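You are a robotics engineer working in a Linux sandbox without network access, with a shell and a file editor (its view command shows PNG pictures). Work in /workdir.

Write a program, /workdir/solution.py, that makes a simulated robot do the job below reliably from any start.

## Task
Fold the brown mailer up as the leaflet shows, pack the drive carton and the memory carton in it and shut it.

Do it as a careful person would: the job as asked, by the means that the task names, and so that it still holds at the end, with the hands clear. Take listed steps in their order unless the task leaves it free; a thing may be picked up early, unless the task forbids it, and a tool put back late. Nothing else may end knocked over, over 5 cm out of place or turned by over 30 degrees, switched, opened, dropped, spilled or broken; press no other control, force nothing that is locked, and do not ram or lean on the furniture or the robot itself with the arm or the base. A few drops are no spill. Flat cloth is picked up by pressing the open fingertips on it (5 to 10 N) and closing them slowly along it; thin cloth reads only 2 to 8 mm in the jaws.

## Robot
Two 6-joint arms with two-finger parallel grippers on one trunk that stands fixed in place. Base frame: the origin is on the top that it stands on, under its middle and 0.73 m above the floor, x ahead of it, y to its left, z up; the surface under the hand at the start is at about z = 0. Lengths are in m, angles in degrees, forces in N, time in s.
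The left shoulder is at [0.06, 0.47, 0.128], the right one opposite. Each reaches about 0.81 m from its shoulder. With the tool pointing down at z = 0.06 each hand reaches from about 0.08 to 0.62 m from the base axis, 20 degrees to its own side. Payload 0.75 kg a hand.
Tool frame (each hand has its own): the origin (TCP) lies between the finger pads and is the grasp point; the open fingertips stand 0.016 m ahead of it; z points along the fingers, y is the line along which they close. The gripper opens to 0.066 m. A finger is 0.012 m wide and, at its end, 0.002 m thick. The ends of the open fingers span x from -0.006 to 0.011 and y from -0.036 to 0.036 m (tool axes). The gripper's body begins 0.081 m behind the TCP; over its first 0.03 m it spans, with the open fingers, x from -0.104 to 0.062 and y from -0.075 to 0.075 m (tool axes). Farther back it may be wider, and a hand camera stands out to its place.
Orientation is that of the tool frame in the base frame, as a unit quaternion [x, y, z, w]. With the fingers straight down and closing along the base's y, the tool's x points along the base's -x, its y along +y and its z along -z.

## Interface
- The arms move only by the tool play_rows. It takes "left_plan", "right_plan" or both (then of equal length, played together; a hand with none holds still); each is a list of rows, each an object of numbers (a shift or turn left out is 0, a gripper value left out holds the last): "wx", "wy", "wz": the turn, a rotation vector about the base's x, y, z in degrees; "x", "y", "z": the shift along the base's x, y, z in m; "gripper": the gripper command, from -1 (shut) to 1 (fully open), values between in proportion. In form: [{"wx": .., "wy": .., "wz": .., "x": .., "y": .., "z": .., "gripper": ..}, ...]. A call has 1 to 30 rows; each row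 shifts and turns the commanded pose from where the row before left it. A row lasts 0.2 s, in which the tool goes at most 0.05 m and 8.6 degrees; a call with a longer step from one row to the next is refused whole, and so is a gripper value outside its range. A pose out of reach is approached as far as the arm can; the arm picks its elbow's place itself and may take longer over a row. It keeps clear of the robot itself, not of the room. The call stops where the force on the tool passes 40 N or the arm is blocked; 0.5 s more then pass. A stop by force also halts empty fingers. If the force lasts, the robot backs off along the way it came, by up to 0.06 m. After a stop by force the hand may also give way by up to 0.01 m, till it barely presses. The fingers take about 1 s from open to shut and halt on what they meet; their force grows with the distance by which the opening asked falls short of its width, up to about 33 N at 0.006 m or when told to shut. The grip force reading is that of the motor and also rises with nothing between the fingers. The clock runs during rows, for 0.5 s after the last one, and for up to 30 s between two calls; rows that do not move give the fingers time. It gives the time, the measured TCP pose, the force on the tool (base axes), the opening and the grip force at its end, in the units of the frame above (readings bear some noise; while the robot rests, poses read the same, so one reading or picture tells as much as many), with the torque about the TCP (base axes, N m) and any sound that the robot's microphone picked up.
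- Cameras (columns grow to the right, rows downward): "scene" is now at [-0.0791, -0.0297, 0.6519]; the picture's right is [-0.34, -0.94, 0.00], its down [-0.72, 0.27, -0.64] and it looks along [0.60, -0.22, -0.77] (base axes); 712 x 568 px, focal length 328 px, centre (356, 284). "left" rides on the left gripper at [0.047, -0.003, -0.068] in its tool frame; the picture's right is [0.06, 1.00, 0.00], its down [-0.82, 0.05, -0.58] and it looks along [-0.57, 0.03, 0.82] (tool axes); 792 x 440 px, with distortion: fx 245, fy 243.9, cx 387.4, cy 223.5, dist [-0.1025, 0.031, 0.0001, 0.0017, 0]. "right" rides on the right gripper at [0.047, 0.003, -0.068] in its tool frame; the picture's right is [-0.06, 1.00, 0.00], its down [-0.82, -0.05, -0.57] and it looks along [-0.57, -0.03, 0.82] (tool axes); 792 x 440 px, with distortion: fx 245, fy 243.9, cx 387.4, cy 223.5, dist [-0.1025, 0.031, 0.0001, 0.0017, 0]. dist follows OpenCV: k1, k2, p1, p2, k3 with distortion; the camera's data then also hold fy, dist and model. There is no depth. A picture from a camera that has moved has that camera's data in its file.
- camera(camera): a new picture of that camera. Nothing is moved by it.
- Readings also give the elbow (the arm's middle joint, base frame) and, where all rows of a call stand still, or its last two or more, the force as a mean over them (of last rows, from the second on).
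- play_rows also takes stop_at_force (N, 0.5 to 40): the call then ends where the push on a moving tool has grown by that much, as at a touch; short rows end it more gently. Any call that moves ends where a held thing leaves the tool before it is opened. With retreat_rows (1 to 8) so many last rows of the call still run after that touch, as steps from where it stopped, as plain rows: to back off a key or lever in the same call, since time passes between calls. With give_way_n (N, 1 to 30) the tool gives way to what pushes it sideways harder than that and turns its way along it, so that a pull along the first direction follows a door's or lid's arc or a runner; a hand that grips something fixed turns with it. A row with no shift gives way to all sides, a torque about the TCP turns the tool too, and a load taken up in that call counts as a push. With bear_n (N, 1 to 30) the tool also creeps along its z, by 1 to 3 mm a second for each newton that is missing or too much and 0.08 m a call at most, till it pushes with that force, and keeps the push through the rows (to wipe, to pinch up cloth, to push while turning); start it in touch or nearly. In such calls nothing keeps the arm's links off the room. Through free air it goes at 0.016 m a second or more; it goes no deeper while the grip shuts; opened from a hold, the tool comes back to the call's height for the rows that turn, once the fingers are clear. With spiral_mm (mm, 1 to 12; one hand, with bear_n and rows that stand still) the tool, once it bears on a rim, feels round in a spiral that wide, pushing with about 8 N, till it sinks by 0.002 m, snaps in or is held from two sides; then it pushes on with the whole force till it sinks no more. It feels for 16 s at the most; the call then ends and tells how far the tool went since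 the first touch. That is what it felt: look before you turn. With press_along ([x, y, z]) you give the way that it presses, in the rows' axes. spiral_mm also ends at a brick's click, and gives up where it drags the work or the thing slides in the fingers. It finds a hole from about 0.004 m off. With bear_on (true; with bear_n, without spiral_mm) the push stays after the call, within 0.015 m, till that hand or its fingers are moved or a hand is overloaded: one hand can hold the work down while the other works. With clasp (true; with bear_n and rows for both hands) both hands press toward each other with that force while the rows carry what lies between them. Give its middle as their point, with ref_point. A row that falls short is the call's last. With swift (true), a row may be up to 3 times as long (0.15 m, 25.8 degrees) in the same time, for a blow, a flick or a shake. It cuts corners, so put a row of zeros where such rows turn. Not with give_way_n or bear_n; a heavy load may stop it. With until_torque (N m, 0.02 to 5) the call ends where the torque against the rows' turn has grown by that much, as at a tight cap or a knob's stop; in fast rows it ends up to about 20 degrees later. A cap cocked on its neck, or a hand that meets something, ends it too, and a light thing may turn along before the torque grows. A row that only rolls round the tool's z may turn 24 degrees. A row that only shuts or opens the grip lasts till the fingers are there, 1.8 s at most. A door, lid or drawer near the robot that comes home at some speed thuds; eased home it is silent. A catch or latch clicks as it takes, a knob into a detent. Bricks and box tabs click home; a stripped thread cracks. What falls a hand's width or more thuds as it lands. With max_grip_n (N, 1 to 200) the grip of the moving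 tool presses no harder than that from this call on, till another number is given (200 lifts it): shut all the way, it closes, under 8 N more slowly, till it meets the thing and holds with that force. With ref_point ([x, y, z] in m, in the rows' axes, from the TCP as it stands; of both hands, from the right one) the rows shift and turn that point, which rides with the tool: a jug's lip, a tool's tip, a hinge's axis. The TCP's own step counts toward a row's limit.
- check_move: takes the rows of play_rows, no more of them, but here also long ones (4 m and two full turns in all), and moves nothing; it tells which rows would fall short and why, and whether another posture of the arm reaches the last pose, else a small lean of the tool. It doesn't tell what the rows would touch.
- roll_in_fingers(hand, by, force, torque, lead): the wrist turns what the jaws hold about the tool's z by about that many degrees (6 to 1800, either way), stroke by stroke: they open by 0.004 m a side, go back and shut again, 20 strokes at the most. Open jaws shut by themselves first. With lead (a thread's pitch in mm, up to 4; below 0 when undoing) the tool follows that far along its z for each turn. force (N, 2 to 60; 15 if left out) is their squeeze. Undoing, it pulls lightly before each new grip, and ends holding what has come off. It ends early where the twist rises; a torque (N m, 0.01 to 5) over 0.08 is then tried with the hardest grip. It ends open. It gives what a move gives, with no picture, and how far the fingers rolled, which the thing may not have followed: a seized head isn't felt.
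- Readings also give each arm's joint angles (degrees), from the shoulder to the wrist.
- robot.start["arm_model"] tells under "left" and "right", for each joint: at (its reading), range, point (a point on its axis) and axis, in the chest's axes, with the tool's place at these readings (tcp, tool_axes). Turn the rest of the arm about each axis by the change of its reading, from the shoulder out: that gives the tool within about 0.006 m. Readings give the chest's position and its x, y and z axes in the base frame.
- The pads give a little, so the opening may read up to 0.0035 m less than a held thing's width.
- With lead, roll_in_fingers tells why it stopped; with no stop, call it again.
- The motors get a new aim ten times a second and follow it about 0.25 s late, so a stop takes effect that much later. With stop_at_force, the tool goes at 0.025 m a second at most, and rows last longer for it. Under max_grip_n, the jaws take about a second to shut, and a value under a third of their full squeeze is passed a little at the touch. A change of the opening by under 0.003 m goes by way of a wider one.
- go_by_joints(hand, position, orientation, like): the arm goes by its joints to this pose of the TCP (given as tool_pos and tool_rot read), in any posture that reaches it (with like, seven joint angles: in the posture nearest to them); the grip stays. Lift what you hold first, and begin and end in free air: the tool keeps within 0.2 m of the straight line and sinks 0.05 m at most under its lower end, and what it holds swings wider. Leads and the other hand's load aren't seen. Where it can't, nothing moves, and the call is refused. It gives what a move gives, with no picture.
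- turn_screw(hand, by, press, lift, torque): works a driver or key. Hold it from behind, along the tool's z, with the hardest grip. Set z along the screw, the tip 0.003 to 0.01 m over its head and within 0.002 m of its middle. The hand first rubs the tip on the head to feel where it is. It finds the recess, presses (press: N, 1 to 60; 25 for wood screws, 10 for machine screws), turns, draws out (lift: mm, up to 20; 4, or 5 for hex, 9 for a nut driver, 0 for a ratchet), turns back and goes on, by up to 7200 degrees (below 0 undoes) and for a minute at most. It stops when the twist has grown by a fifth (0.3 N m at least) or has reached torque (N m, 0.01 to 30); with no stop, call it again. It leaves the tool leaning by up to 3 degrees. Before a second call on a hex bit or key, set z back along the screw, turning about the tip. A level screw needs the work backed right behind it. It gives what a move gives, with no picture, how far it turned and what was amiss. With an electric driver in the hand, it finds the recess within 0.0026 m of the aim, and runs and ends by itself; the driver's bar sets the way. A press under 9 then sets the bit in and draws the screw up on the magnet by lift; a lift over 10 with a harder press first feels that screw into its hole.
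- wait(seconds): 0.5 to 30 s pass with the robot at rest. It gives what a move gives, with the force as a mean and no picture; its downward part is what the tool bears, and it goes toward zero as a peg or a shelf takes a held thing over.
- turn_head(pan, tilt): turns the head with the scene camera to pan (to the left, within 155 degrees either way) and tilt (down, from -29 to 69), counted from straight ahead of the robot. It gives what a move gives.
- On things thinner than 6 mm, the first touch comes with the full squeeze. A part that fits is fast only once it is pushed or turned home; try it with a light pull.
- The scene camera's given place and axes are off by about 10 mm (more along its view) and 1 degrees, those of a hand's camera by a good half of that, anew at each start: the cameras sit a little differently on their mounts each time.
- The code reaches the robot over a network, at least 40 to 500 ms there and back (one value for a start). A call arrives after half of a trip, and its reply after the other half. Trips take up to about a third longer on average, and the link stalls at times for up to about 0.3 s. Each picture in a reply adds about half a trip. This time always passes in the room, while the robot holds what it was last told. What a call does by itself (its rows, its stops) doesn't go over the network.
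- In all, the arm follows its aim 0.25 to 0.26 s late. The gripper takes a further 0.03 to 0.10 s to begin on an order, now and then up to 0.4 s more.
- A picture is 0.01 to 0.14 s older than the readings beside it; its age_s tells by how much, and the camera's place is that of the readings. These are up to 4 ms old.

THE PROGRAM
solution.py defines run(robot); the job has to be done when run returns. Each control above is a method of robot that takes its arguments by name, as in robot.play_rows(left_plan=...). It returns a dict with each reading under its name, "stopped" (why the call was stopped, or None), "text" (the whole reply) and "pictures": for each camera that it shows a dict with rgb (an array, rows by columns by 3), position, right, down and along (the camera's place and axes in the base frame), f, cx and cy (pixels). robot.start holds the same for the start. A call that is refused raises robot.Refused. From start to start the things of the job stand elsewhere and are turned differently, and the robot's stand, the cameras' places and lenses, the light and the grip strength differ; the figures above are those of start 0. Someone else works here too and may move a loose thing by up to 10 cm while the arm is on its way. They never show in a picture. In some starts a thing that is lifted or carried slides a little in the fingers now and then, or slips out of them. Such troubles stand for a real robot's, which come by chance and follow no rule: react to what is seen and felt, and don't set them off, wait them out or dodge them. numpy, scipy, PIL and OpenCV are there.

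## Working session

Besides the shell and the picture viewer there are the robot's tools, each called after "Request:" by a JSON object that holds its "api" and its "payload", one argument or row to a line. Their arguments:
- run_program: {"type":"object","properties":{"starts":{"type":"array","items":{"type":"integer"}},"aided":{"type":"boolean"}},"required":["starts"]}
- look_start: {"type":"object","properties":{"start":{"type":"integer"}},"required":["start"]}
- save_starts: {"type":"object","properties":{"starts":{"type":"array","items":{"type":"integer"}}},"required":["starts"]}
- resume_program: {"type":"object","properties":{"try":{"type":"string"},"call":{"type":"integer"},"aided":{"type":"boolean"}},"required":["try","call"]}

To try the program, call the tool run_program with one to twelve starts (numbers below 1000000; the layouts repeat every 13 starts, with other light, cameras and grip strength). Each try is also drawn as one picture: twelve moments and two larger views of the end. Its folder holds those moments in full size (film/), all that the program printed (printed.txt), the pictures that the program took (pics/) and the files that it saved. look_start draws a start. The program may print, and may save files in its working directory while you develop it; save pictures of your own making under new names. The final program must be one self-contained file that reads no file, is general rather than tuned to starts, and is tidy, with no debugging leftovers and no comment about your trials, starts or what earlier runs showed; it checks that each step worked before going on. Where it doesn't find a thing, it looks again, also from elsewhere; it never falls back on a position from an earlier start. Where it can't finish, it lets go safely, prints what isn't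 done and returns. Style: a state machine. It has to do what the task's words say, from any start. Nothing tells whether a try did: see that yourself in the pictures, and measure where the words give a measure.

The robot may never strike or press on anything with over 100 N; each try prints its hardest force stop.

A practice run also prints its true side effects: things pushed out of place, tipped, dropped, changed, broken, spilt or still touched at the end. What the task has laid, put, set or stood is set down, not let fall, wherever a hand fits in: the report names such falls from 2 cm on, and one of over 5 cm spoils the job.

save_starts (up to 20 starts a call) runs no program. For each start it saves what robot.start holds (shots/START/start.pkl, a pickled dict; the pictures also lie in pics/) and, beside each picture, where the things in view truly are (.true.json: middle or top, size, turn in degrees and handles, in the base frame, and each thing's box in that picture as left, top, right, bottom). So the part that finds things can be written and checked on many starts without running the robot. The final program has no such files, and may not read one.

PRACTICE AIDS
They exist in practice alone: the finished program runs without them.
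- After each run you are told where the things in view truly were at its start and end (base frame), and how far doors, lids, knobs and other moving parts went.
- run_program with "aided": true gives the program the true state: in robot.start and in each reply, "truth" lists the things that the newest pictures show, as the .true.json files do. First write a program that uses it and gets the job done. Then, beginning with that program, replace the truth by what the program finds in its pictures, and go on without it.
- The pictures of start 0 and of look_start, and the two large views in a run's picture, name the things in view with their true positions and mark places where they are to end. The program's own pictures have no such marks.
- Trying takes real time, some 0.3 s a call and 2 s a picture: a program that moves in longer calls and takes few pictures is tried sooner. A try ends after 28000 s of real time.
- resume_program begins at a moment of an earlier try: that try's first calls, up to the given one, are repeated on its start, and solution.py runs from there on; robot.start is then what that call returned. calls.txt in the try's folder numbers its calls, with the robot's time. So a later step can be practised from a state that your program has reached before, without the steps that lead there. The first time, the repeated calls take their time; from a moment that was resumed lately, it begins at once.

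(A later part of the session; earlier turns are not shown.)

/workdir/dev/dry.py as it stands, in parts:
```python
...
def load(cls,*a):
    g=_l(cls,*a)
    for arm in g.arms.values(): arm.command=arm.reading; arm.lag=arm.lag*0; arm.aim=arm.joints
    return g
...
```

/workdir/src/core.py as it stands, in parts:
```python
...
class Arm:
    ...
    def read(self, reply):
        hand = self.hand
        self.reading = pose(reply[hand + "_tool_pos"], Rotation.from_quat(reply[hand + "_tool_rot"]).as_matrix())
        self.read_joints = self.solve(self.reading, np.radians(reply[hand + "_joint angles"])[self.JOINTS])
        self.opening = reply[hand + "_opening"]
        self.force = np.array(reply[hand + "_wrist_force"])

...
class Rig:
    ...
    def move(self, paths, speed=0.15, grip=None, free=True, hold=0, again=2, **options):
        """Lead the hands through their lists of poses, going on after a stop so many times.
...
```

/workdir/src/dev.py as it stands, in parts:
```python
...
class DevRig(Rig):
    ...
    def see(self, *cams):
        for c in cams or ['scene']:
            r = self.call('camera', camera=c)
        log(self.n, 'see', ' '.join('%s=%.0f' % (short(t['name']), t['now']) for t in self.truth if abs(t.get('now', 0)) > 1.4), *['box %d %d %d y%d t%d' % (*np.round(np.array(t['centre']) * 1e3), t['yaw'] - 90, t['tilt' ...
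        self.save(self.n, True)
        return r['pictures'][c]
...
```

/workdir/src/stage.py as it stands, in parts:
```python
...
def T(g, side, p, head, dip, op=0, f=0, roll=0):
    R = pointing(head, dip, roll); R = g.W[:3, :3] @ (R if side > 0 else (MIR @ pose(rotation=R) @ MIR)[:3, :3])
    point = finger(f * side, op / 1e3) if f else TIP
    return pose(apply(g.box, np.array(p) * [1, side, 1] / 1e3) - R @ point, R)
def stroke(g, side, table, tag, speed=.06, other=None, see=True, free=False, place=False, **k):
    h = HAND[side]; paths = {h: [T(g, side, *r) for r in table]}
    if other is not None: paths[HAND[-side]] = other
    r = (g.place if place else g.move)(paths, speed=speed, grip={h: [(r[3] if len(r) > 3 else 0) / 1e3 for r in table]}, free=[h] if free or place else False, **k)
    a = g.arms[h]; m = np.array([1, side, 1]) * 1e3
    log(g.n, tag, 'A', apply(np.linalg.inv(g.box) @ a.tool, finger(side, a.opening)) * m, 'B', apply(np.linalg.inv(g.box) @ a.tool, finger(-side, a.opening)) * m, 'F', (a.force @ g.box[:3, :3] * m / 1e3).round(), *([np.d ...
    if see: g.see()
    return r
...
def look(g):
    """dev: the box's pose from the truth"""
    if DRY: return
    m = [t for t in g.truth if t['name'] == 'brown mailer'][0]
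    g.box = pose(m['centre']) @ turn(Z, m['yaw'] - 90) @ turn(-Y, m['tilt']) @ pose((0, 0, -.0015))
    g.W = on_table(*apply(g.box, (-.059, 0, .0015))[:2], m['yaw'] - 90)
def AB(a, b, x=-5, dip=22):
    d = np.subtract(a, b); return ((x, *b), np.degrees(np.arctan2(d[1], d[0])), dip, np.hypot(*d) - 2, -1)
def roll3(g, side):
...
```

```bash
cd /workdir && cat src/dev.py src/stage.py; cat dev/x.sh dev/lg.sh; tail -40 solution.py
```

```text
# ---------------------------------------------------------------- DEV ONLY
import pickle, os, sys
np.set_printoptions(precision=1, suppress=True, linewidth=200)
LOG = open('log.txt', 'w')
def log(*a): print(*a, file=LOG, flush=True)
SHORT = {'front wall':'F','back wall':'B','lid':'Lid','tuck flap':'Flap'}
def short(n):
    n = n[13:]
    if n in SHORT: return SHORT[n]
    w = n.split(); s = {'left': 'r', 'right': 'l'}.get(w[0])
    return (s + '.' + {'inner wall':'in','wall top':'top','outer wall':'S','front ear':'fe','back ear':'be'}.get(' '.join(w[1:]), ' '.join(w[1:]))) if s else n
class DevRig(Rig):
    n = 0; truth = []; box = np.eye(4)
    def call(self, name, **a):
        r = Rig.call(self, name, **a); self.n += 1
        if r.get('truth'): self.truth = r['truth']
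        s = [l for l in r['text'].split('\n') if 'lick' in l or 'sound' in l or 'hear' in l or 'commanded' in l or 'reach' in l]
        if r['stopped'] or s: log(self.n, '!!', r['stopped'] or '', s if not r['stopped'] else [l for l in s if r['stopped'][:20] not in l])
        return r
    def st(self, tag, hands=HANDS):
        inv = np.linalg.inv(self.box); out = []
        for h in hands:
            a = self.arms[h]; p = apply(inv @ a.tool, TIP) * 1e3; g = apply(inv @ a.goal, TIP) * 1e3
            out += [h[0].upper(), p, 'e', p - g, 'F', (a.force @ self.box[:3, :3]).round().astype(int), 'o%.1f' % (a.opening * 1e3)]
        log(self.n, tag, *out)
    def q(self, h): log('   q', h, np.degrees(self.arms[h].joints).round())
    def see(self, *cams):
        for c in cams or ['scene']:
            r = self.call('camera', camera=c)
        log(self.n, 'see', ' '.join('%s=%.0f' % (short(t['name']), t['now']) for t in self.truth if abs(t.get('now', 0)) > 1.4), *['box %d %d %d y%d t%d' % (*np.round(np.array(t['centre']) * 1e3), t['yaw'] - 90, t['tilt']) for t in self.truth if t['name'] == 'brown mailer'])
        self.save(self.n, True)
        return r['pictures'][c]
    def true_box(self):
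        d = {t['name']: t for t in self.truth}; m = d['brown mailer']; self.box = on_table(*m['centre'][:2], m['yaw'] - 90)
        if all('brown mailer %s outer wall' % s in d for s in ('left', 'right')):
            a, b = (np.array(d['brown mailer %s outer wall' % s]['pivot']) for s in ('left', 'right')); self.box = on_table(*m['centre'][:2], np.degrees(np.arctan2(*(b - a)[1::-1])) - 90)
        return self.box
    def save(self, tag, quiet=False):
        pickle.dump({**{k: v for k, v in self.__dict__.items() if k not in ('robot', 'reply')}, 'arms': {h: a.__dict__ for h, a in self.arms.items()}}, open('ck_%s.pkl' % tag, 'wb'))
        if not quiet: log(self.n, 'CHECKPOINT', tag)
    @classmethod
    def load(cls, robot, run, tag):
        import glob
        self = cls.__new__(cls); self.__dict__.update(pickle.load(open(glob.glob('/workdir/runs/%03d_*/ck_%s.pkl' % (run, tag))[0], 'rb'))); self.robot = robot
        for h, d in self.arms.items(): self.arms[h] = Arm.__new__(Arm); self.arms[h].__dict__.update(d)
        return self
def cal8(rig):
    for h, o in (('left', [-0.3,0.8,-0.9,-1.1,2.5,-0.3]), ('right', [-0.2,0.4,-0.5,-0.4,1.0,-2.5])):
        rig.arms[h].offset = np.radians(o); rig.arms[h].aim = rig.arms[h].joints
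def at(frame, position, rotation, point=TIP):
    return frame @ pose(np.asarray(position, float) / 1e3 - rotation @ point, rotation)
def finger(side, opening=OPEN): return TIP + [0, side * (opening / 2 + 0.001), 0]
def Fw(a, s=1): return turn(-s * Y, a, np.array([s * 59, 0, 1.5]))
def Ear(a, e, s=1, side=-1): return Fw(a, s) @ turn(side * X, e, np.array([0, side * 95, 1.5]))
def Sw(a, side=-1): return turn(side * X, a, np.array([0, side * 98, 1.5]))
def Roll(a, r, side=-1): return Sw(a, side) @ turn(side * X, r / 2, np.array([0, side * 161, 1.5])) @ turn(side * X, r / 2, np.array([0, side * 168, 1.5]))

def drag_to(g, x, y, yaw):
    g.see(); B = g.true_box()
    def both(B, z): return {'left': at(B, (0, 75, z), pointing(-80 - yaw_of(B) * .7, 66)), 'right': at(B, (0, -75, z), pointing(80 - yaw_of(B) * .7, 66))}
    for i in range(6):
        d = np.array([x - B[0, 3], y - B[1, 3], yaw - yaw_of(B)])
        if np.all(np.abs(d) < [.008, .008, 3]): break
        G = on_table(*(np.array([B[0, 3], B[1, 3], yaw_of(B)]) + 1.25 * d))
        g.place(both(B, 25), tolerance=.004, grip={'left': 0, 'right': 0}); g.move(both(B, -2), speed=.04); g.move(both(G, -2), speed=.05, free=False); g.move(both(G, 25), speed=.05, free=False); g.see(); B = g.true_box()
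    return B

def sync(g, *hands):
    for h in hands: a = g.arms[h]; a.command, a.aim = a.reading, a.joints
def rows(v, n): return [dict(zip('xyz', map(float, v)))] * n
DRY = 'dry' in os.getcwd()
MIR = np.diag([1., -1, 1, 1])
def mir(T, side): return T if side < 0 else MIR @ T @ MIR
I4 = np.eye(4)

def drag_to(g, x, y, yaw):
    g.see(); B = g.true_box()
    def both(B, z): return {'left': at(B, (0, 84, z), pointing(-80 - yaw_of(B) * .7, 62)), 'right': at(B, (0, -84, z), pointing(80 - yaw_of(B) * .7, 62))}
    for i in range(4):
        d = np.array([x - B[0, 3], y - B[1, 3], yaw - yaw_of(B)])
        if np.all(np.abs(d) < [.015, .015, 7]): break
        G = on_table(*(np.array([B[0, 3], B[1, 3], yaw_of(B)]) + 1.3 * d))
        g.place(both(B, 25), tolerance=.004, grip={'left': 0, 'right': 0}); g.move(both(B, -2), speed=.04); g.move(both(G, -2), speed=.05, free=False); g.move(both(G, 25), speed=.05, free=False); g.see()
        if DRY: g.box = on_table(x, y, yaw)
        B = g.true_box()
    return B

V = lambda d: pointing(180, d, -90)
def ang(g, name): return [t['now'] for t in g.truth if t['name'].endswith(name)][0] if not DRY else 40
def front_up(g, pre=24, dip=66):
    B = g.true_box(); RH = pointing(90, 55, 90); lo = finger(1); RL = pointing(-149, dip, -90); n = np.array([*cos_sin(31), 0]); E = np.array([112., 137, 0]); EAR = ('front ear', 1); arm = g.arms['left']
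    g.move({'right': at(B, (-40, -60, 60), RH), 'left': at(B, (90, 170, 80), pointing(-120, 75, -45))}, grip={'left': .066, 'right': 0})
    g.move({'right': at(B, (-35, 40, 30), RH), 'left': at(B, E + 12 * n + 50 * Z, RL, lo)})
    for attempt in range(3):
        radial = (apply(B, E / 1e3) - arm.points[0]) * [1, 1, 0] @ B[:3, :3]; radial /= np.linalg.norm(radial); push = -pre * (n - .6 * (n @ radial) * radial)
        g.place({'right': at(B, (-33, 50, 20), RH), 'left': at(B, E + 10 * n + 12 * Z, RL, lo)}, tolerance=.003)
        g.move({'right': at(B, (-33, 45, -15), RH), 'left': at(B, E + 10 * n - 8 * Z, RL, lo)}, speed=.04); g.st('land')
        g.move({'left': at(B, E + push - 5 * Z, RL, lo)}, speed=.04, free=False); g.st('edge')
        g.move({'left': [at(B, apply(folded(EAR, {EAR: a, 'front': a / 4}), E / 1e3) * 1e3 + push, RL, lo) for a in (15, 30, 42)]}, speed=.03, free=False); g.st('rod', ['left']); g.see()
        g.move({'left': at(B, E + 20 * n + 35 * Z, RL, lo), 'right': at(B, (-33, 45, 20), RH)}, speed=.06, free=False); g.see(); B = g.true_box()
        if ang(g, 'right front ear') > 15: break
    held = at(I4, (88, 105, 1.5), pointing(-120, 0, -90))
    P = lambda f: B @ folded(EAR, {EAR: min(80, 58 + f * .4), 'front': f}) @ held
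    R = folded(EAR, {EAR: 58})[:3, :3] @ held[:3, :3]
    g.place({'left': [at(B, (112, 165, 30), R, lo), at(B, (105, 160, 6), R, lo)], 'right': at(B, (0, -15, 20), RH)}, tolerance=.003); g.st('before')
    g.move({'right': at(B, (0, -20, -15), RH)}, speed=.05)
    g.move({'left': [at(B, (98, 135, 5), R, lo), at(B, (87, 102, 8), R, lo)]}, speed=.05); g.st('under'); g.see('left', 'scene')
    g.move({'left': P(0)}, speed=.025, grip={'left': 0}, free=False, hold=4); g.st('ear'); g.see('left', 'scene')
    for f in (30, 60, 85):
        g.move({'left': [P(f - 15), P(f)]}, speed=.06, free=False); g.st('lift%d' % f); g.see()
    g.call('wait', seconds=3)
    g.move({'left': P(55)}, speed=.06, free=False); g.move({'left': P(55)}, grip={'left': .03}, free=False, hold=2)
    g.move({'left': P(55) @ pose((0, 0, -.07))}, speed=.08, free=False)
    g.move({'right': at(B, (0, -25, 40), RH)}, speed=.06, free=False); g.move({'right': at(B, (-40, -150, 120), pointing(40, 70)), 'left': at(B, (80, 100, 120), V(90))}); g.see()

HAND = {1: 'left', -1: 'right'}
def S(g, side, p, R, point=TIP, frame=None):
    T = at(I4, p, R, point)
    return (g.box if frame is None else frame) @ (T if side > 0 else MIR @ T @ MIR)

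def ears(g, side, F=90, Bk=73, start=-25, which='fb'):
    h = HAND[side]
    for name, wall, a, sx in (('front ear', 'front', F, 1), ('back ear', 'back', Bk, -1)):
        if name[0] not in which: continue
        def tip(e, r=38): return apply(folded((name, 1), {wall: a, (name, 1): e}), np.array([sx * 96, 95 + r, -3]) / 1e3) * 1e3
        R = lambda e: pointing(-90, 45, -90) if sx > 0 else pointing(-100 - (Bk > 70) * 25 * np.clip(e / 90, 0, 1), 42, -90)
        e0 = start
        g.place({h: [S(g, side, tip(e0, 75) + [0, 0, 15], R(0)), S(g, side, tip(e0), R(0))]}, tolerance=.004, grip={h: 0})
        g.move({h: [S(g, side, tip(e), R(e)) for e in (0, 30, 60, 90, 120, 150)]}, speed=.08); g.place({h: S(g, side, tip(150), R(150))}, tolerance=.004); g.st(name); g.see()
        g.move({h: [S(g, side, tip(100), R(100)), S(g, side, (sx * 25, 170, 50), R(0))]}, speed=.1, free=False); g.see()


def grab(g, side, y=45, dip=72, x=86):
    h = HAND[side]; R = pointing(-90, dip, 0); up = np.array([0, *cos_sin(dip)]); g.true_box()
    g.place({h: [S(g, side, (x, y, 4) + 85 * up, R), S(g, side, (x, y, 4) + 50 * up, R)]}, grip={h: .066}, tolerance=.003); g.move({h: S(g, side, (x, y, 4), R)}, speed=.06)
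    g.move({h: S(g, side, (57, y, 4), R)}, speed=.025, grip={h: 0}, free=False, hold=4); g.st('pinch'); g.see(); B = g.true_box()
    g.held = np.linalg.inv(B) @ g.arms[h].tool; g.holder = h; g.W = B @ pose((-.059, 0, 0)); g.post = (0, 90, 0)
def posture(W, b, F=90, lift=0):
    box = W @ pose((.059, 0, lift / 1e3)) @ turn(-Y, b, (-.059, 0, .0015))
    return box, box @ turn(-Y, F - 90, (.059, 0, .0015))
def holder_path(g, b, F=90, lift=0, W=None, n=6):
    W = g.W if W is None else W; path = []
    for s in np.linspace(0, 1, n + 1)[1:]:
        g.box, T = posture(between(g.W, W, s, np.zeros(3)), *(np.array(g.post) * (1 - s) + s * np.array([b, F, lift]))); path.append(T @ g.held)
    g.W, g.post = W, (b, F, lift)
    return path
def tip_to(g, *a, speed=.1, **k):
    g.move({g.holder: holder_path(g, *a, **k)}, speed=speed, free=False, hold=1); g.st('tip%s' % (g.post,), [g.holder]); g.see()
def back_up(g, side):
    w = HAND[-side]; tip_to(g, 0, W=on_table(.29, .06, 0), n=2); H = pointing(-30, 50, -30); B = g.box
    g.place({w: [S(g, -side, (-114, 130, 90), H), S(g, -side, (-114, 80, 20), H)]}, grip={w: 0}, tolerance=.003); g.move({w: S(g, -side, (-112, 82, -12), H)}, speed=.04); g.st('hold')
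    tip_to(g, 50, 50, 0, n=3); tip_to(g, 95, 30, -8, n=3)
    g.move({w: [S(g, -side, p, H, frame=B) for p in ((-118, 84, 10), (-170, 140, 20), (-150, 230, 90))]}, speed=.08, free=False); g.see()
    tip_to(g, 122, 30, -10, n=3); tip_to(g, 60, 50, 0, W=on_table(.31, .06, 0), n=3); tip_to(g, 0, 90, 0, n=4); tip_to(g, 0, W=on_table(.24, .06, 0), n=2)
def T(g, side, p, head, dip, op=0, f=0, roll=0):
    R = pointing(head, dip, roll); R = g.W[:3, :3] @ (R if side > 0 else (MIR @ pose(rotation=R) @ MIR)[:3, :3])
    point = finger(f * side, op / 1e3) if f else TIP
    return pose(apply(g.box, np.array(p) * [1, side, 1] / 1e3) - R @ point, R)
def stroke(g, side, table, tag, speed=.06, other=None, see=True, free=False, place=False, **k):
    h = HAND[side]; paths = {h: [T(g, side, *r) for r in table]}
    if other is not None: paths[HAND[-side]] = other
    r = (g.place if place else g.move)(paths, speed=speed, grip={h: [(r[3] if len(r) > 3 else 0) / 1e3 for r in table]}, free=[h] if free or place else False, **k)
    a = g.arms[h]; m = np.array([1, side, 1]) * 1e3
    log(g.n, tag, 'A', apply(np.linalg.inv(g.box) @ a.tool, finger(side, a.opening)) * m, 'B', apply(np.linalg.inv(g.box) @ a.tool, finger(-side, a.opening)) * m, 'F', (a.force @ g.box[:3, :3] * m / 1e3).round(), *([np.degrees(a.joints).round()] if DRY else []))
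    if see: g.see()
    return r
def arc(S, x=35, r=50, off=6): c, s = cos_sin(S); return (x, 98 + r * c + off * s, 1.5 + r * s - off * c)
def raise3(g, side):
    stroke(g, side, [((100, 220, 40), -100, 60), ((100, 220, -30), -115, 60), ((35, 200, -25), -115, 60)], 'behind', speed=.15, place=True, tolerance=.004, see=False)
    stroke(g, side, [(arc(S, 38, 100), -115, 60) for S in (0, 20)], 'up20')
    stroke(g, side, [(arc(S, 38, 100), -115, 60) for S in (40,)], 'up40')
    stroke(g, side, [(arc(S, 35, r), -105, 50) for S, r in ((60, 95), (85, 85))], 'up85')
def look(g):
    """dev: the box's pose from the truth"""
    if DRY: return
    m = [t for t in g.truth if t['name'] == 'brown mailer'][0]
    g.box = pose(m['centre']) @ turn(Z, m['yaw'] - 90) @ turn(-Y, m['tilt']) @ pose((0, 0, -.0015))
    g.W = on_table(*apply(g.box, (-.059, 0, .0015))[:2], m['yaw'] - 90)
def AB(a, b, x=-5, dip=22):
    d = np.subtract(a, b); return ((x, *b), np.degrees(np.arctan2(d[1], d[0])), dip, np.hypot(*d) - 2, -1)
def roll3(g, side):
    stroke(g, side, [((20, 190, 40), -95, 55, 50), ((20, 200, 40), -70, 68, 50), ((0, 200, 40), -35, 55, 50), AB((212, 26), (172, 58), dip=30)], 'ready', speed=.15, place=True, tolerance=.003)
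    stroke(g, side, [AB((174, 39), (135, 72), dip=27), AB((139, 45), (102, 81))], 'side')
    stroke(g, side, [AB((122, 48), (85, 84))], 'push', speed=.04)
    stroke(g, side, [AB((102, 50), (64, 85))], 'push', speed=.04)
    stroke(g, side, [AB((100, 46), (54, 72))], 'over', speed=.04)
    stroke(g, side, [AB((100, 38), (54, 56))], 'over', speed=.04)
    stroke(g, side, [AB((100, 25), (63, 35), -12, 26)], 'down', speed=.04)
    stroke(g, side, [AB((100, 16), (77, 20), -18, 28)], 'down', speed=.04)
    stroke(g, side, [AB((100, 13), (87.5, 13.6), -18, 28)], 'shut', speed=.02, hold=3)
def take_over(g, side):
    h, o = HAND[side], HAND[-side]
    stroke(g, side, [((-10, 94.5, 14), 0, 30, 24)], 'astride', place=True, see=False); g.move({}, grip={h: 0}, hold=5)
    g.move({}, grip={o: .04}, hold=3); g.see(); look(g)
    g.held = np.linalg.inv(g.box) @ g.arms[h].tool; g.holder = h; g.post = (90, 90, 0)
    g.move({o: g.arms[o].goal @ pose((0, 0, -.08))}, speed=.08); g.move({o: T(g, -side, (90, 170, 110), -40, 55)}, grip={o: 0})
#!/bin/bash
cat /workdir/src/core.py /workdir/src/blank.py /workdir/src/dev.py /workdir/src/stage.py - > /workdir/solution.py; python3 -m py_compile /workdir/solution.py
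#!/bin/bash
d=$(ls -d /workdir/runs/* | tail -1); cat $d/log.txt | grep -E "${1:-.}" | sed "s/  */ /g; s/(the readings are from after the stop); the commanded pose is now the measured one//"; grep -A12 Traceback $d/printed.txt
    h = HAND[side]; paths = {h: [T(g, side, *r) for r in table]}
    if other is not None: paths[HAND[-side]] = other
    r = (g.place if place else g.move)(paths, speed=speed, grip={h: [(r[3] if len(r) > 3 else 0) / 1e3 for r in table]}, free=[h] if free or place else False, **k)
    a = g.arms[h]; m = np.array([1, side, 1]) * 1e3
    log(g.n, tag, 'A', apply(np.linalg.inv(g.box) @ a.tool, finger(side, a.opening)) * m, 'B', apply(np.linalg.inv(g.box) @ a.tool, finger(-side, a.opening)) * m, 'F', (a.force @ g.box[:3, :3] * m / 1e3).round(), *([np.degrees(a.joints).round()] if DRY else []))
    if see: g.see()
    return r
def arc(S, x=35, r=50, off=6): c, s = cos_sin(S); return (x, 98 + r * c + off * s, 1.5 + r * s - off * c)
def raise3(g, side):
    stroke(g, side, [((100, 220, 40), -100, 60), ((100, 220, -30), -115, 60), ((35, 200, -25), -115, 60)], 'behind', speed=.15, place=True, tolerance=.004, see=False)
    stroke(g, side, [(arc(S, 38, 100), -115, 60) for S in (0, 20)], 'up20')
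    stroke(g, side, [(arc(S, 38, 100), -115, 60) for S in (40,)], 'up40')
    stroke(g, side, [(arc(S, 35, r), -105, 50) for S, r in ((60, 95), (85, 85))], 'up85')
def look(g):
    """dev: the box's pose from the truth"""
    if DRY: return
    m = [t for t in g.truth if t['name'] == 'brown mailer'][0]
    g.box = pose(m['centre']) @ turn(Z, m['yaw'] - 90) @ turn(-Y, m['tilt']) @ pose((0, 0, -.0015))
    g.W = on_table(*apply(g.box, (-.059, 0, .0015))[:2], m['yaw'] - 90)
def AB(a, b, x=-5, dip=22):
    d = np.subtract(a, b); return ((x, *b), np.degrees(np.arctan2(d[1], d[0])), dip, np.hypot(*d) - 2, -1)
def roll3(g, side):
    stroke(g, side, [((20, 190, 40), -95, 55, 50), ((20, 200, 40), -70, 68, 50), ((0, 200, 40), -35, 55, 50), AB((212, 26), (172, 58), dip=30)], 'ready', speed=.15, place=True, tolerance=.003)
    stroke(g, side, [AB((174, 39), (135, 72), dip=27), AB((139, 45), (102, 81))], 'side')
    stroke(g, side, [AB((122, 48), (85, 84))], 'push', speed=.04)
    stroke(g, side, [AB((102, 50), (64, 85))], 'push', speed=.04)
    stroke(g, side, [AB((100, 46), (54, 72))], 'over', speed=.04)
    stroke(g, side, [AB((100, 38), (54, 56))], 'over', speed=.04)
    stroke(g, side, [AB((100, 25), (63, 35), -12, 26)], 'down', speed=.04)
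    stroke(g, side, [AB((100, 16), (77, 20), -18, 28)], 'down', speed=.04)
    stroke(g, side, [AB((100, 13), (87.5, 13.6), -18, 28)], 'shut', speed=.02, hold=3)
def take_over(g, side):
    h, o = HAND[side], HAND[-side]
    stroke(g, side, [((-10, 94.5, 14), 0, 30, 24)], 'astride', place=True, see=False); g.move({}, grip={h: 0}, hold=5)
    g.move({}, grip={o: .04}, hold=3); g.see(); look(g)
    g.held = np.linalg.inv(g.box) @ g.arms[h].tool; g.holder = h; g.post = (90, 90, 0)
    g.move({o: g.arms[o].goal @ pose((0, 0, -.08))}, speed=.08); g.move({o: T(g, -side, (90, 170, 110), -40, 55)}, grip={o: 0})
def run(robot):
    g=DevRig.load(robot,58,165); look(g); ears(g,1,F=86,Bk=91,which='bf'); g.move({'left': S(g,1,(40,250,120),pointing(-90,70))})
    g.W=on_table(.25,.04,0); tip_to(g,86,lift=-4,W=on_table(.34,.04,0)); look(g); raise3(g,1)
```

```bash
cd /workdir && cat dev/dry.py dev/m.py; dev/lg.sh; ls runs/059_start8 runs/059_start8/pics; for r in 056 057 058; do echo == $r; cat runs/${r}_start8/log.txt | cut -c1-200; done
```

```text
#!/usr/bin/env python3
"""dry run of solution.py on a perfect robot: reach, wrist singularity, hand clearance"""
import sys,os,pickle,glob,numpy as np
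from scipy.spatial.transform import Rotation as Rot
os.makedirs('/tmp/dry',exist_ok=True); os.chdir('/tmp/dry'); sys.path.insert(0,'/workdir')
import solution as S
def hull(op):
    h=op/2
    parts=[]
    for s in (-1,1):
        parts.append(np.array([(x,s*y,z) for z,xs,ys in ((.016,(-.003,.009),(h,h+.002)),(-.06,(-.028,.028),(h,h+.034))) for x in xs for y in ys]))
    box=lambda xs,ys,zs: np.array([(x,y,z) for x in xs for y in ys for z in zs])
    parts+=[box((-.02,.02),(-.075,.075),(-.072,-.108)),box((-.125,-.07),(-.023,.023),(-.08,-.135)),box((.03,.062),(-.012,.012),(-.06,-.09)),box((-.035,.035),(-.035,.035),(-.108,-.26))]
    return parts
def cloud(op):
    u=np.linspace(0,1,5); W=np.array([[a*b*c for a in (1-i,i) for b in (1-j,j) for c in (1-k,k)] for i in u for j in u for k in u])
    return np.concatenate([W@p for p in hull(op)])
from scipy.spatial import cKDTree
PN=['f-','f+','rail','d405','cam','wrist']
class Dry:
    Refused=RuntimeError
    def __init__(s): s.start=pickle.load(open('/workdir/shots/8/start.pkl','rb')); s.rig=None
    def __getattr__(s,n): return lambda **a: dict(text='',stopped=None,pictures={a.get('camera'):None})
def call(self,name,**a):
    self.n+=1
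    if name=='play_rows':
        rows={h:a.get(h+'_plan') for h in S.HANDS}; n=max(len(r or []) for r in rows.values()); pitch={}; res={}; gap=1; low={}
        for h in S.HANDS:
            arm=self.arms[h]
            if not hasattr(arm,'sim'): arm.sim=arm.reading.copy()
        for i in range(n):
            C={}
            for h in S.HANDS:
                arm=self.arms[h]
                if rows[h]:
                    r=rows[h][i]; g=lambda *k: np.array([r.get(x,0.) for x in k])
                    arm.sim=S.pose(arm.sim[:3,3]+g('x','y','z'),S.spin(np.radians(g('wx','wy','wz')))@arm.sim[:3,:3])
                    if 'gripper' in r: arm.opening=(r['gripper']+1)/2*.066
                    arm.read_joints=arm.solve(arm.sim,arm.read_joints); arm.reading=arm.chain(arm.read_joints)[0]
                    pitch[h]=min(pitch.get(h,999),abs(np.degrees(arm.read_joints[4])))
                C[h]=S.apply(arm.tool,cloud(arm.opening)); low[h]=min(low.get(h,1),C[h][250:,2].min())
            d,j=cKDTree(C['left']).query(C['right']); k=d.argmin()
            if d[k]<gap: gap=d[k]; who='L.%s/R.%s row %d/%d'%(PN[j[k]//125],PN[k//125],i,n)
        w=[]
        for h in pitch:
            arm=self.arms[h]; q=np.degrees(arm.read_joints); m=np.minimum(q-np.degrees(arm.range[:,0]),np.degrees(arm.range[:,1])-q)
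            if pitch[h]<14: w.append('%s pitch %.0f'%(h,pitch[h]))
            if m.min()<5 or q[2]>165: w.append('%s limit %s'%(h,q.round()))
            if low[h]<.012: w.append('%s body low %.0f'%(h,low[h]*1e3))
        if gap<.02: w.append('gap %.0f %s'%(gap*1e3,who))
        if w: S.log(self.n,'WARN',*w)
    return dict(text='',stopped=None,pictures={a.get('camera'):None})
S.DevRig.call=call; S.Arm.FRICTION=S.Arm.FRICTION*0
S.DevRig.true_box=lambda self:self.box
S.DevRig.see=lambda self,*a:None
S.DevRig.save=lambda self,*a:None
_l=S.DevRig.load.__func__
def load(cls,*a):
    g=_l(cls,*a)
    for arm in g.arms.values(): arm.command=arm.reading; arm.lag=arm.lag*0; arm.aim=arm.joints
    return g
S.DevRig.load=classmethod(load)
S_=S; _st=S.DevRig.st
def st(self,tag,hands=S.HANDS):
    S.log(self.n,tag,*[x for h in hands for x in (h[0],np.degrees(self.arms[h].joints).round().astype(int))])
S.DevRig.st=st; S.DevRig.q=lambda *a:None
S.run(Dry()); print(open('log.txt').read() if len(sys.argv)>1 else ''.join(l for l in open('log.txt') if 'WARN' in l) or 'ok')
#!/usr/bin/env python3
"""montage: m.py run cols scale names...  (name may end in :x0,y0,x1,y1)"""
import sys,glob
from PIL import Image,ImageDraw
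run=sorted(glob.glob('/workdir/runs/*'))[-1] if sys.argv[1]=='-' else glob.glob('/workdir/runs/%03d_*'%int(sys.argv[1]))[0]
cols=int(sys.argv[2]); sc=float(sys.argv[3]); ims=[]
allf=sorted(glob.glob(run+'/pics/*.png'))
for a in sys.argv[4:]:
    n,_,box=a.partition(':')
    if n[0] in 'slr' :
        cam={'s':'scene','l':'left','r':'right'}[n[0]]; fs=[f for f in allf if f.endswith(cam+'.png') and '/000_' not in f]
        if len(n)>1:
            if '~' in n: i,j=n[1:].split('~'); fs=fs[int(i) if i else None:int(j) if j else None]
            else: fs=[fs[int(n[1:])]]
    else: fs=glob.glob(run+'/pics/%03d_*.png'%int(n))
    for f in fs:
        im=Image.open(f).convert('RGB')
        if box: im=im.crop(tuple(map(int,box.split(','))))
        im=im.resize((int(im.width*sc),int(im.height*sc)),Image.LANCZOS); ImageDraw.Draw(im).text((3,3),f.split('/')[-1][:-4],fill=(255,255,0)); ims.append(im)
w=max(i.width for i in ims); h=max(i.height for i in ims)
W=Image.new('RGB',(w*min(cols,len(ims)),h*((len(ims)+cols-1)//cols)))
for j,im in enumerate(ims): W.paste(im,(w*(j%cols),h*(j//cols)))
W.save('/workdir/pics/a.png'); print(W.size)
172 front ear L [40.4 64. 40.2] e [ 1.6 -0.3 0.2] F [-6 7 4] o0.1 R [ -9.8 -95.8 15.7] e [5.9 2.6 6.4] F [-3 -5 0] o8.4
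173 see r.S=90 r.in=99 l.fe=156 r.top=81 F=84 B=91 box 319 42 6 y-2 t1
175 see r.S=90 r.in=99 r.top=81 l.fe=81 B=91 F=84 box 319 42 6 y-2 t1
180 back ear L [-36.4 66.4 37. ] e [-1. 2. -1.1] F [11 -8 -7] o0.1 R [-11.2 -95.6 14.9] e [4.4 2.8 5.5] F [-2 -3 1] o8.4
181 see r.S=90 r.in=99 l.be=146 r.top=81 l.fe=81 B=91 F=84 box 316 43 6 y-1 t1
183 see r.S=90 r.in=99 r.top=81 l.be=86 l.fe=70 B=91 F=84 box 317 42 5 y-2 t1
185 tip(86, 90, -4) R [ -4.3 -96.7 13.9] e [ 5.9 -1. -0.7] F [ 5 4 -1] o8.4
186 see r.S=90 r.in=99 r.top=81 B=91 F=84 l.fe=70 l.be=86 box 345 39 63 y1 t85
188 behind A [ 36.9 198. -27.2] B [ 36.8 198.9 -25.3] F [-3. 5. 12.]
189 up20 A [ 41.3 195.5 28.8] B [ 41.2 196.4 30.6] F [ 0. -5. -14.]
190 see r.S=90 r.in=99 r.top=82 l.in=2 l.top=4 l.S=12 l.fe=70 B=91 F=84 l.be=86 box 340 39 61 y2 t85
191 up40 A [ 42.8 181.7 58.6] B [ 42.6 182.6 60.5] F [ 1. -4. -14.]
192 see r.S=90 r.in=98 r.top=82 l.in=5 l.top=7 l.fe=70 l.S=25 B=91 F=84 l.be=86 box 337 39 61 y4 t86
193 up85 A [ 39.7 116.8 82.4] B [ 39.5 117.3 84.4] F [-1. 9. 7.]
194 see r.S=90 r.in=100 r.top=81 l.fe=87 l.top=2 l.in=2 l.S=77 l.be=89 B=91 F=83 box 337 38 62 y4 t86
runs/059_start8:
calls.txt
ck_173.pkl
ck_175.pkl
ck_181.pkl
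ck_183.pkl
ck_186.pkl
ck_190.pkl
ck_192.pkl
ck_194.pkl
film
film.png
log.txt
pics
printed.txt
solution.py

runs/059_start8/pics:
210_scene.json
210_scene.png
218_scene.json
218_scene.png
220_scene.json
220_scene.png
226_scene.json
226_scene.png
228_scene.json
228_scene.png
231_scene.json
231_scene.png
235_scene.json
235_scene.png
237_scene.json
237_scene.png
239_scene.json
239_scene.png
== 056
clock: 170.4
left_tool_pos: [0.3397, 0.1233, 0.113]
left_tool_rot: [0.584, 0.415, 0.413, 0.562]
left_wrist_force: [5.8, 14.3, 3.0]
left_mean force: [5.79, 14.28, 3.16]
left_ft_torque: [0.39, 0.65, -5.43]
left_opening: 0.0022
left_grasp_force: 31.4
left_joint angles: [72.4, 21.1, 0.0, 132.2, -122.2, 
[] ['stopped', 'text', 'clock', 'left_tool_pos', 'left_tool_rot', 'left_wrist_force', 'left_mean force', 'left_ft_torque', 'left_opening', 'left_grasp_force', 'left_joint angles', 'left_elbow', 'right
125 shut L [61.  58.1  0.7] e [12.  11.4 -8.8] F [ 3 15 -4] o2.2 R [-10.7 -83.5  19. ] e [ 7.3 10.2  5.7] F [  4 -35   3] o15.7
127 see r.top=95 r.in=67 r.S=89 r.fe=90 F=89 l.fe=46 l.S=2 B=91 box 368 72 62 y0 t91
128 open L [60.8 58.5  1.4] e [11.8 11.9 -8. ] F [1 3 0] o1.8 R [-12.8 -85.1  18.3] e [5.2 8.6 5. ] F [  3 -15   3] o29.7
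130 see r.top=95 r.S=89 r.in=59 r.fe=90 F=89 l.fe=46 B=91 box 369 73 62 y1 t92
== 057
134 in A [-17.4 101.   12.4] B [-17.3  75.   12.4] F [ -2. -23.  -0.]
135 see r.in=65 r.S=89 r.top=97 r.fe=90 F=88 l.fe=46 B=91 box 375 76 62 y5 t92
136 !! stopped in row 4 (right hand): the held thing left the tool; the commanded pose is now the measured one []
137 !!  ['heard: click, click']
137 draw A [-17.3 107.6  15.7] B [-17.1  90.5  15.2] F [ 5. 17.  4.]
138 see r.in=99 r.S=90 r.top=80 r.fe=90 F=87 l.fe=46 B=91 Lid=2 box 372 72 63 y4 t93
139 draw A [-20.8 107.6  24. ] B [-20.8  94.   23.5] F [ -6. -17.  -5.]
140 see r.in=99 r.S=90 r.top=81 r.fe=90 F=87 l.fe=46 B=91 Lid=2 box 370 70 63 y4 t93
141 see r.in=99 r.S=90 r.top=81 r.fe=90 F=87 l.fe=46 B=91 Lid=2 box 370 70 63 y4 t93
142 shut L [60.7 42.2 12.9] e [12.9  6.8 -6.4] F [ 1 -1  1] o2.0 R [ -20.4 -100.8   25.1] e [-2.4 -6.  -6.9] F [ 0 10 -4] o8.7
143 see r.in=100 r.S=90 r.top=80 r.fe=90 F=87 l.fe=46 B=91 Lid=2 box 369 70 63 y4 t93
144 open L [60.5 42.8 12.4] e [12.7  7.4 -6.9] F [1 0 1] o2.0 R [ -21.2 -101.8   25.5] e [-3.2 -7.  -6.5] F [-6 14 -3] o19.8
146 see r.in=99 r.S=90 r.top=80 r.fe=90 F=87 l.fe=46 B=91 Lid=2 box 370 71 63 y4 t93
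== 058
148 astride A [-10.9 108.   14.3] B [-10.8  81.3  14.3] F [ -8. -19.  -5.]
151 see r.S=90 r.in=99 r.fe=90 r.top=81 F=87 l.fe=46 B=91 box 371 71 63 y4 t93
154 tip(0, 90, 0) R [ -7.1 -92.8  21.6] e [3.1 2.9 6.9] F [-19 -21  -1] o8.5
155 see r.S=90 r.in=99 r.fe=90 r.top=81 B=91 F=87 box 315 43 7 y-1 t1
162 front ear L [32.2 67.2 39.4] e [ 1.1 -1.6  0.9] F [-8  6  4] o0.1 R [ -4.9 -93.   21.5] e [5.4 2.8 6.9] F [-5 -7  0] o8.5
163 see r.S=90 r.in=99 l.fe=137 r.fe=90 r.top=81 F=86 B=91 box 318 42 7 y-2 t1
165 see r.S=90 r.in=99 r.fe=90 r.top=81 l.fe=70 B=91 F=85 box 318 42 7 y-2 t1
169 !! stopped in row 1 (left hand): the force on the tool passed its limit at 40 N (the readings are from after the stop); the commanded pose is now the measured one []
172 back ear L [-31.   68.6  36.2] e [ 0.1 -0.2 -2.3] F [-4  7 -6] o0.1 R [  20.7 -122.6   15.1] e [ 30.9 -26.9   0.5] F [ 5 -4  1] o9.0
173 see r.S=90 r.in=99 l.be=102 r.fe=90 r.top=81 l.lid wing=43 l.fe=70 B=91 box 337 15 5 y2 t2
175 see r.S=90 r.in=99 r.fe=90 r.top=81 l.be=65 l.lid wing=20 B=91 F=85 box 338 20 3 y-2 t1
```

View /workdir/start0/pics/000_scene.png

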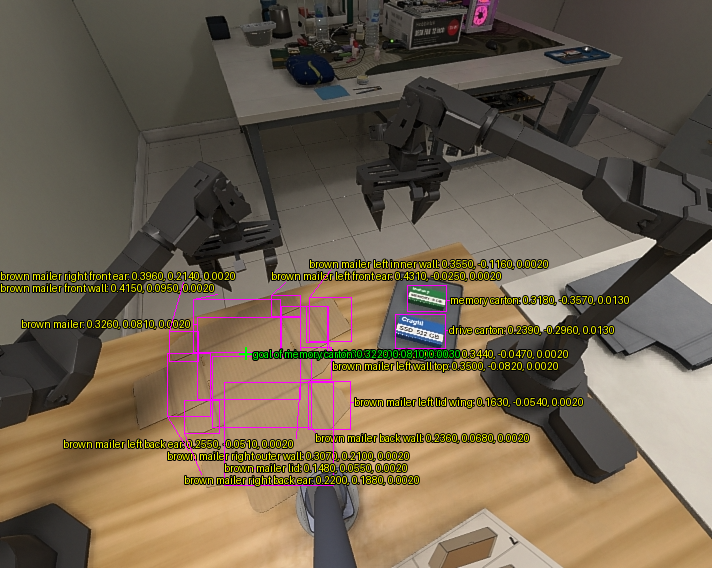

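```bash
cd /workdir && python3 dev/m.py 59 2 2 s-4~:180,130,540,420; tail -12 runs/057_start8/solution.py; tail -5 runs/055_start8/solution.py; cat runs/055_start8/log.txt | cut -c1-170
```

```text
(1440, 1160)
    stroke(g, side, [AB((100, 46), (54, 72))], 'over', speed=.04)
    stroke(g, side, [AB((100, 38), (54, 56))], 'over', speed=.04)
    stroke(g, side, [AB((100, 25), (63, 35), -12, 26)], 'down', speed=.04)
    stroke(g, side, [AB((100, 16), (77, 20), -18, 28)], 'down', speed=.04)
    stroke(g, side, [AB((100, 13), (87.5, 13.6), -18, 28)], 'shut', speed=.02, hold=3)
def run(robot):
    g=DevRig.load(robot,56,130); look(g); side=-1
    stroke(g, side, [AB((101, 12), (76, 12), -18, 28)], 'in', speed=.04, place=True, tolerance=.002)
    stroke(g, side, [AB((101, 22), (84, 22), -18, 28)], 'draw', speed=.015)
    stroke(g, side, [AB((101, 32), (88.5, 32), -18, 28)], 'draw', speed=.015); g.see('right')
    g.move({},grip={'right':0},hold=6); g.st('shut'); g.see()
    g.move({},grip={'right':.02},hold=6); g.st('open'); g.see('right','scene')
    stroke(g, side, [AB((100, 25), (63, 35), -12, 26)], 'down', speed=.04)
    stroke(g, side, [AB((100, 16), (77, 20), -18, 28)], 'down', speed=.04)
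    stroke(g, side, [AB((100, 13), (87.5, 13.6), -18, 28)], 'shut', speed=.02, hold=3)
def run(robot):
    g=DevRig.load(robot,54,103); look(g); roll3(g,-1)
105 ready A [ -2.9 210.7  26.8] B [ -3.5 170.5  59.5] F [ 5. 13.  4.]
106 see F=92 r.in=2 r.top=3 l.fe=46 r.S=50 r.fe=88 r.be=86 B=89 box 351 61 60 y-6 t89
107 side A [ -3.4 138.3  47.3] B [ -4.1 101.1  83.6] F [ 7. 13.  1.]
108 see r.top=4 r.in=2 F=91 r.S=89 r.fe=90 l.fe=46 B=89 box 351 61 60 y-6 t89
109 push A [ -5.1 123.8  48.6] B [-5.7 86.6 84.5] F [ 5. 19.  2.]
110 see r.top=29 r.S=90 r.in=10 F=91 r.fe=90 l.fe=46 B=90 box 351 61 60 y-6 t89
111 push A [ -5.9 101.4  53.6] B [-6.7 63.4 89.4] F [ 5. 16.  0.]
112 see r.top=50 r.in=11 r.S=90 F=91 r.fe=90 l.fe=46 B=90 box 351 61 60 y-6 t89
113 over A [-6.1 99.7 49.7] B [-6.8 54.1 75.8] F [ 5. 21.  3.]
114 see r.top=65 r.in=16 r.S=90 F=91 r.fe=90 l.fe=46 B=90 box 352 62 60 y-6 t89
115 over A [-6.7 98.1 43.2] B [-6.9 51.6 62.3] F [ 6. 20.  4.]
116 see r.top=67 r.in=32 r.S=90 F=91 r.fe=90 l.fe=46 B=90 box 354 64 60 y-5 t90
117 !! stopped in row 3 (right hand): the held thing left the tool; the commanded pose is now the measured one []
118 down A [-11.5  93.9  29.7] B [-11.1  58.6  39.7] F [-2.  8.  2.]
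119 see r.top=72 r.in=55 r.S=90 r.fe=90 F=90 l.fe=46 B=90 box 362 70 61 y-2 t90
120 !! stopped in row 2 (right hand): the held thing left the tool; the commanded pose is now the measured one []
121 down A [-12.2  92.   20.1] B [-11.9  70.   24.3] F [ 5. 16.  3.]
122 see r.top=97 r.S=89 r.in=56 r.fe=90 F=89 l.fe=46 B=91 box 366 73 61 y0 t91
123 shut A [-10.5  92.4  18.1] B [-11.1  74.7  20.2] F [ 3. 38.  3.]
124 see r.top=97 r.S=89 r.in=65 r.fe=90 F=89 l.fe=46 B=91 box 368 72 62 y0 t91
```

View /workdir/pics/a.png

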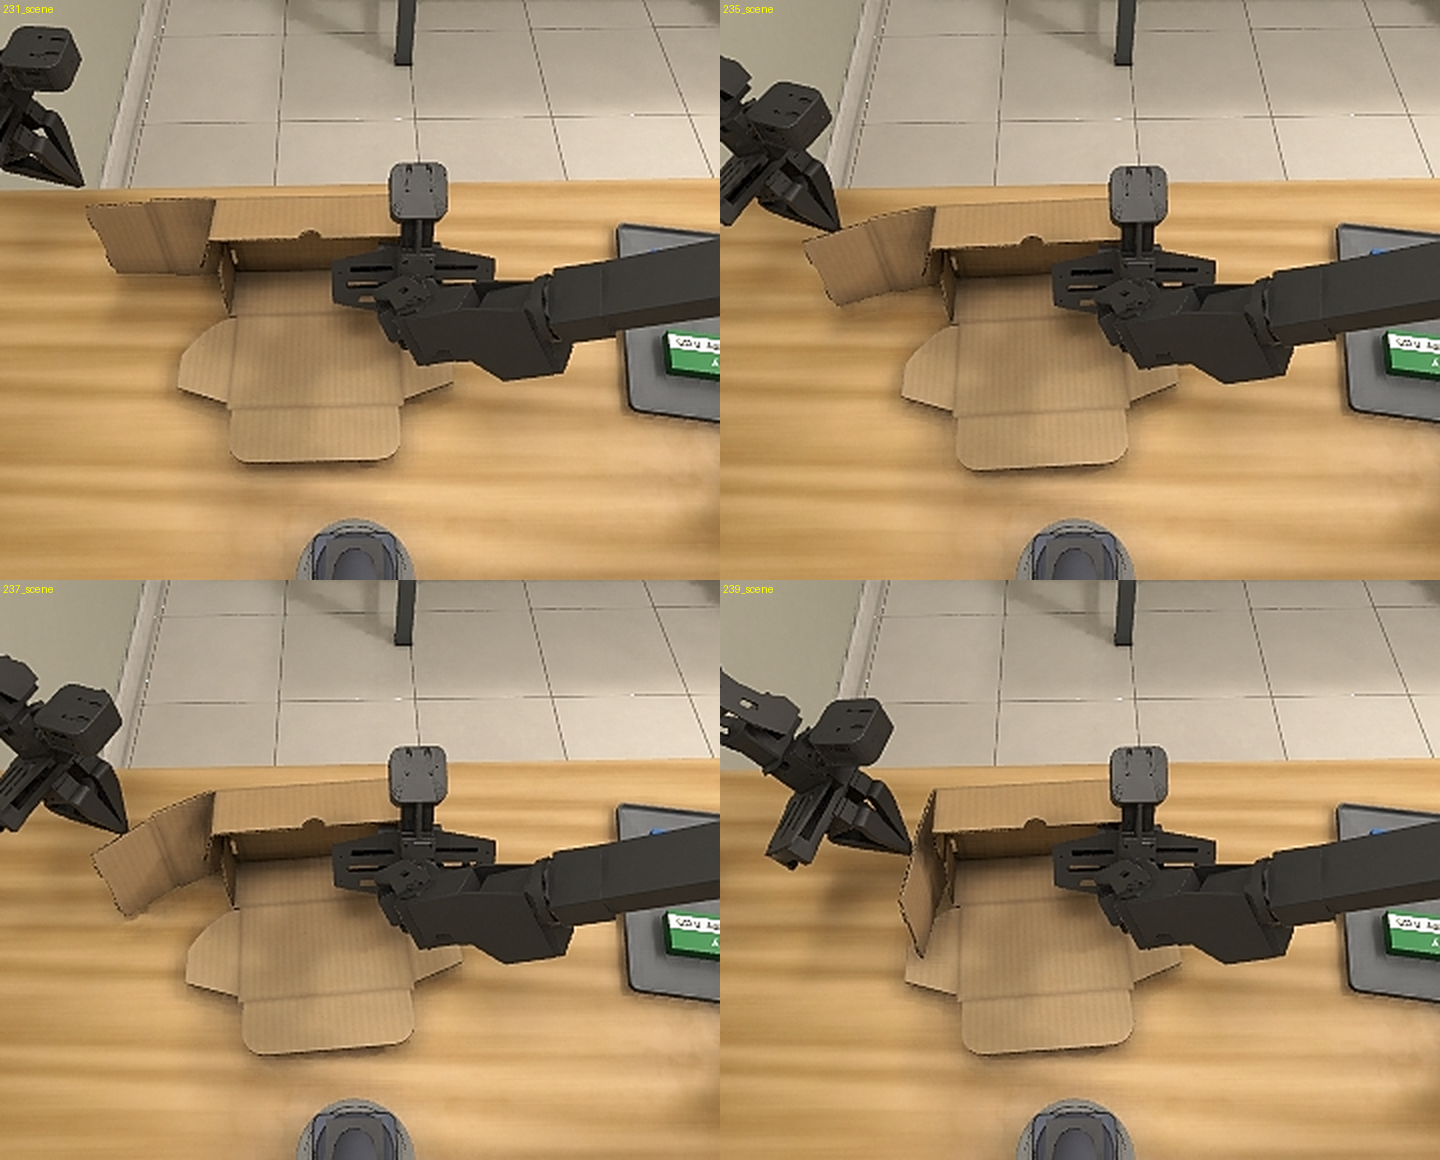

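```bash
cd /workdir && python3 - <<'E'
s=open('src/stage.py').read()
old=s[s.index("    stroke(g, side, [AB((100, 25), (63, 35), -12, 26)]"):s.index("def take_over")]
new='''    stroke(g, side, [AB((100, 25), (63, 35), -12, 26)], 'down', speed=.04)
    stroke(g, side, [AB((101, 12), (76, 12), -18, 28)], 'in', speed=.04, place=True, tolerance=.002)
    stroke(g, side, [AB((101, 22), (84, 22), -18, 28)], 'draw', speed=.015)
    stroke(g, side, [AB((101, 32), (88.5, 32), -18, 28)], 'draw', speed=.015)
'''
open('src/stage.py','w').write(s.replace(old,new))
E
dev/x.sh <<'E'
def run(robot):
    g=DevRig.load(robot,59,194); look(g); g.move({'left': T(g,1,(35,170,70),-100,55)}); roll3(g,1); g.see('left')
E
python3 dev/dry.py
```

```text
196 WARN left pitch 9
```

Request:
{"api": "resume_program", "payload": {
  "try": "runs/059_start8",
  "call": 194,
  "aided": true
}}

```text
start 8: the program ran to its end; ended at 287 s after 28 calls; force stops 0; side effects: mailer right side is still touched; mailer right inner is still touched; mailer left side is still touched; mailer left inner is still touched; picture: runs/060_start8/film.png
truly, at the start (base frame, m): brown mailer middle [0.331, 0.002, 0.002], turned 82.0 degrees; drive carton middle [0.315, -0.391, 0.013], turned 81.0 degrees; brown mailer inside top [0.327, 0.003, 0.003], turned 82.0 degrees; memory carton middle [0.216, -0.375, 0.013], turned 81.0 degrees; order tray middle [0.266, -0.383, 0.006], turned 81.0 degrees; brown mailer right inner wall middle [0.357, 0.2, 0.002], turned to 0.0 degrees (shut 90.0, open 0.0); brown mailer left inner wall middle [0.304, -0.195, 0.002], turned to 0.0 degrees (shut 90.0, open 0.0); brown mailer left wall top middle [0.309, -0.161, 0.002], turned to 0.0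 degrees (shut 90.0, open 0.0); brown mailer right wall top middle [0.353, 0.166, 0.002], turned to 0.0 degrees (shut 90.0, open 0.0); brown mailer left outer wall middle [0.313, -0.127, 0.002], turned to -0.0 degrees (shut 90.0, open 0.0); brown mailer right outer wall middle [0.348, 0.131, 0.002], turned to -0.0 degrees (shut 90.0, open 0.0); brown mailer left front ear middle [0.403, -0.13, 0.002], turned to -0.0 degrees (shut 90.0, open 0.0); brown mailer right front ear middle [0.435, 0.11, 0.002], turned to -0.0 degrees (shut 90.0, open 0.0); brown mailer right back ear middle [0.259, 0.134, 0.002], turned to 0.0 degrees (shut 90.0, open 0.0); brown mailer left back ear middle [0.226, -0.106, 0.002], turned to 0.0 degrees (shut 90.0, open 0.0)
truly, at the end (base frame, m): brown mailer middle [0.342, 0.034, 0.061], turned 93.0 degrees; drive carton middle [0.315, -0.391, 0.013], turned 81.0 degrees; brown mailer inside top [0.341, 0.034, 0.057], turned 93.0 degrees; memory carton middle [0.216, -0.375, 0.013], turned 81.0 degrees; brown mailer left outer wall middle [0.315, -0.065, 0.062], turned to 90.3 degrees (shut 90.0, open 0.0); brown mailer left inner wall middle [0.314, -0.059, 0.062], turned to 100.5 degrees (shut 90.0, open 0.0); brown mailer right inner wall middle [0.304, 0.122, 0.061], turned to 105.6 degrees (shut 90.0, open 0.0); brown mailer right wall top middle [0.274, 0.126, 0.062], turned to 69.2 degrees (shut 90.0, open 0.0); brown mailer right outer wall middle [0.306, 0.131, 0.061], turned to 90.4 degrees (shut 90.0, open 0.0); brown mailer right back ear middle [0.307, 0.127, 0.029], turned to 90.6 degrees (shut 90.0, open 0.0); brown mailer left back ear middle [0.316, -0.062, 0.029], turned to 89.9 degrees (shut 90.0, open 0.0); brown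 mailer left front ear middle [0.315, -0.062, 0.098], turned to 89.9 degrees (shut 90.0, open 0.0); brown mailer left wall top middle [0.283, -0.063, 0.063], turned to 79.9 degrees (shut 90.0, open 0.0); brown mailer right front ear middle [0.306, 0.128, 0.097], turned to 90.2 degrees (shut 90.0, open 0.0); brown mailer right lid wing middle [0.215, 0.139, 0.007], turned to 1.0 degrees (shut 90.0, open 0.0); brown mailer back wall middle [0.309, 0.033, 0.003], turned to 90.7 degrees (shut 90.0, open 0.0)
truly, parts that move: brown mailer right inner wall turns from 90 (shut) to 0 (open) degrees: 0 at the start, 0 to 105.6 on the way, 105.6 at the end; brown mailer left inner wall turns from 90 (shut) to 0 (open) degrees: 0 at the start, 0 to 102 on the way, 100.5 at the end; brown mailer left wall top turns from 90 (shut) to 0 (open) degrees: 0 at the start, 0 to 81.9 on the way, 79.9 at the end; brown mailer right wall top turns from 90 (shut) to 0 (open) degrees: 0 at the start, 0 to 88.8 on the way, 69.2 at the end; brown mailer left outer wall turns from 90 (shut) to 0 (open) degrees: -0 at the start, -0 to 90.3 on the way, 90.3 at the end; brown mailer right outer wall turns from 90 (shut) to 0 (open) degrees: -0 at the start, -0 to 90.4 on the way, 90.4 at the end; brown mailer left front ear turns from 90 (shut) to 0 (open) degrees: -0 at the start, -0 to 89.9 on the way, 89.9 at the end; brown mailer right front ear turns from 90 (shut) to 0 (open) degrees: -0 at the start, -0 to 155.5 on the way, 90.2 at the end
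```

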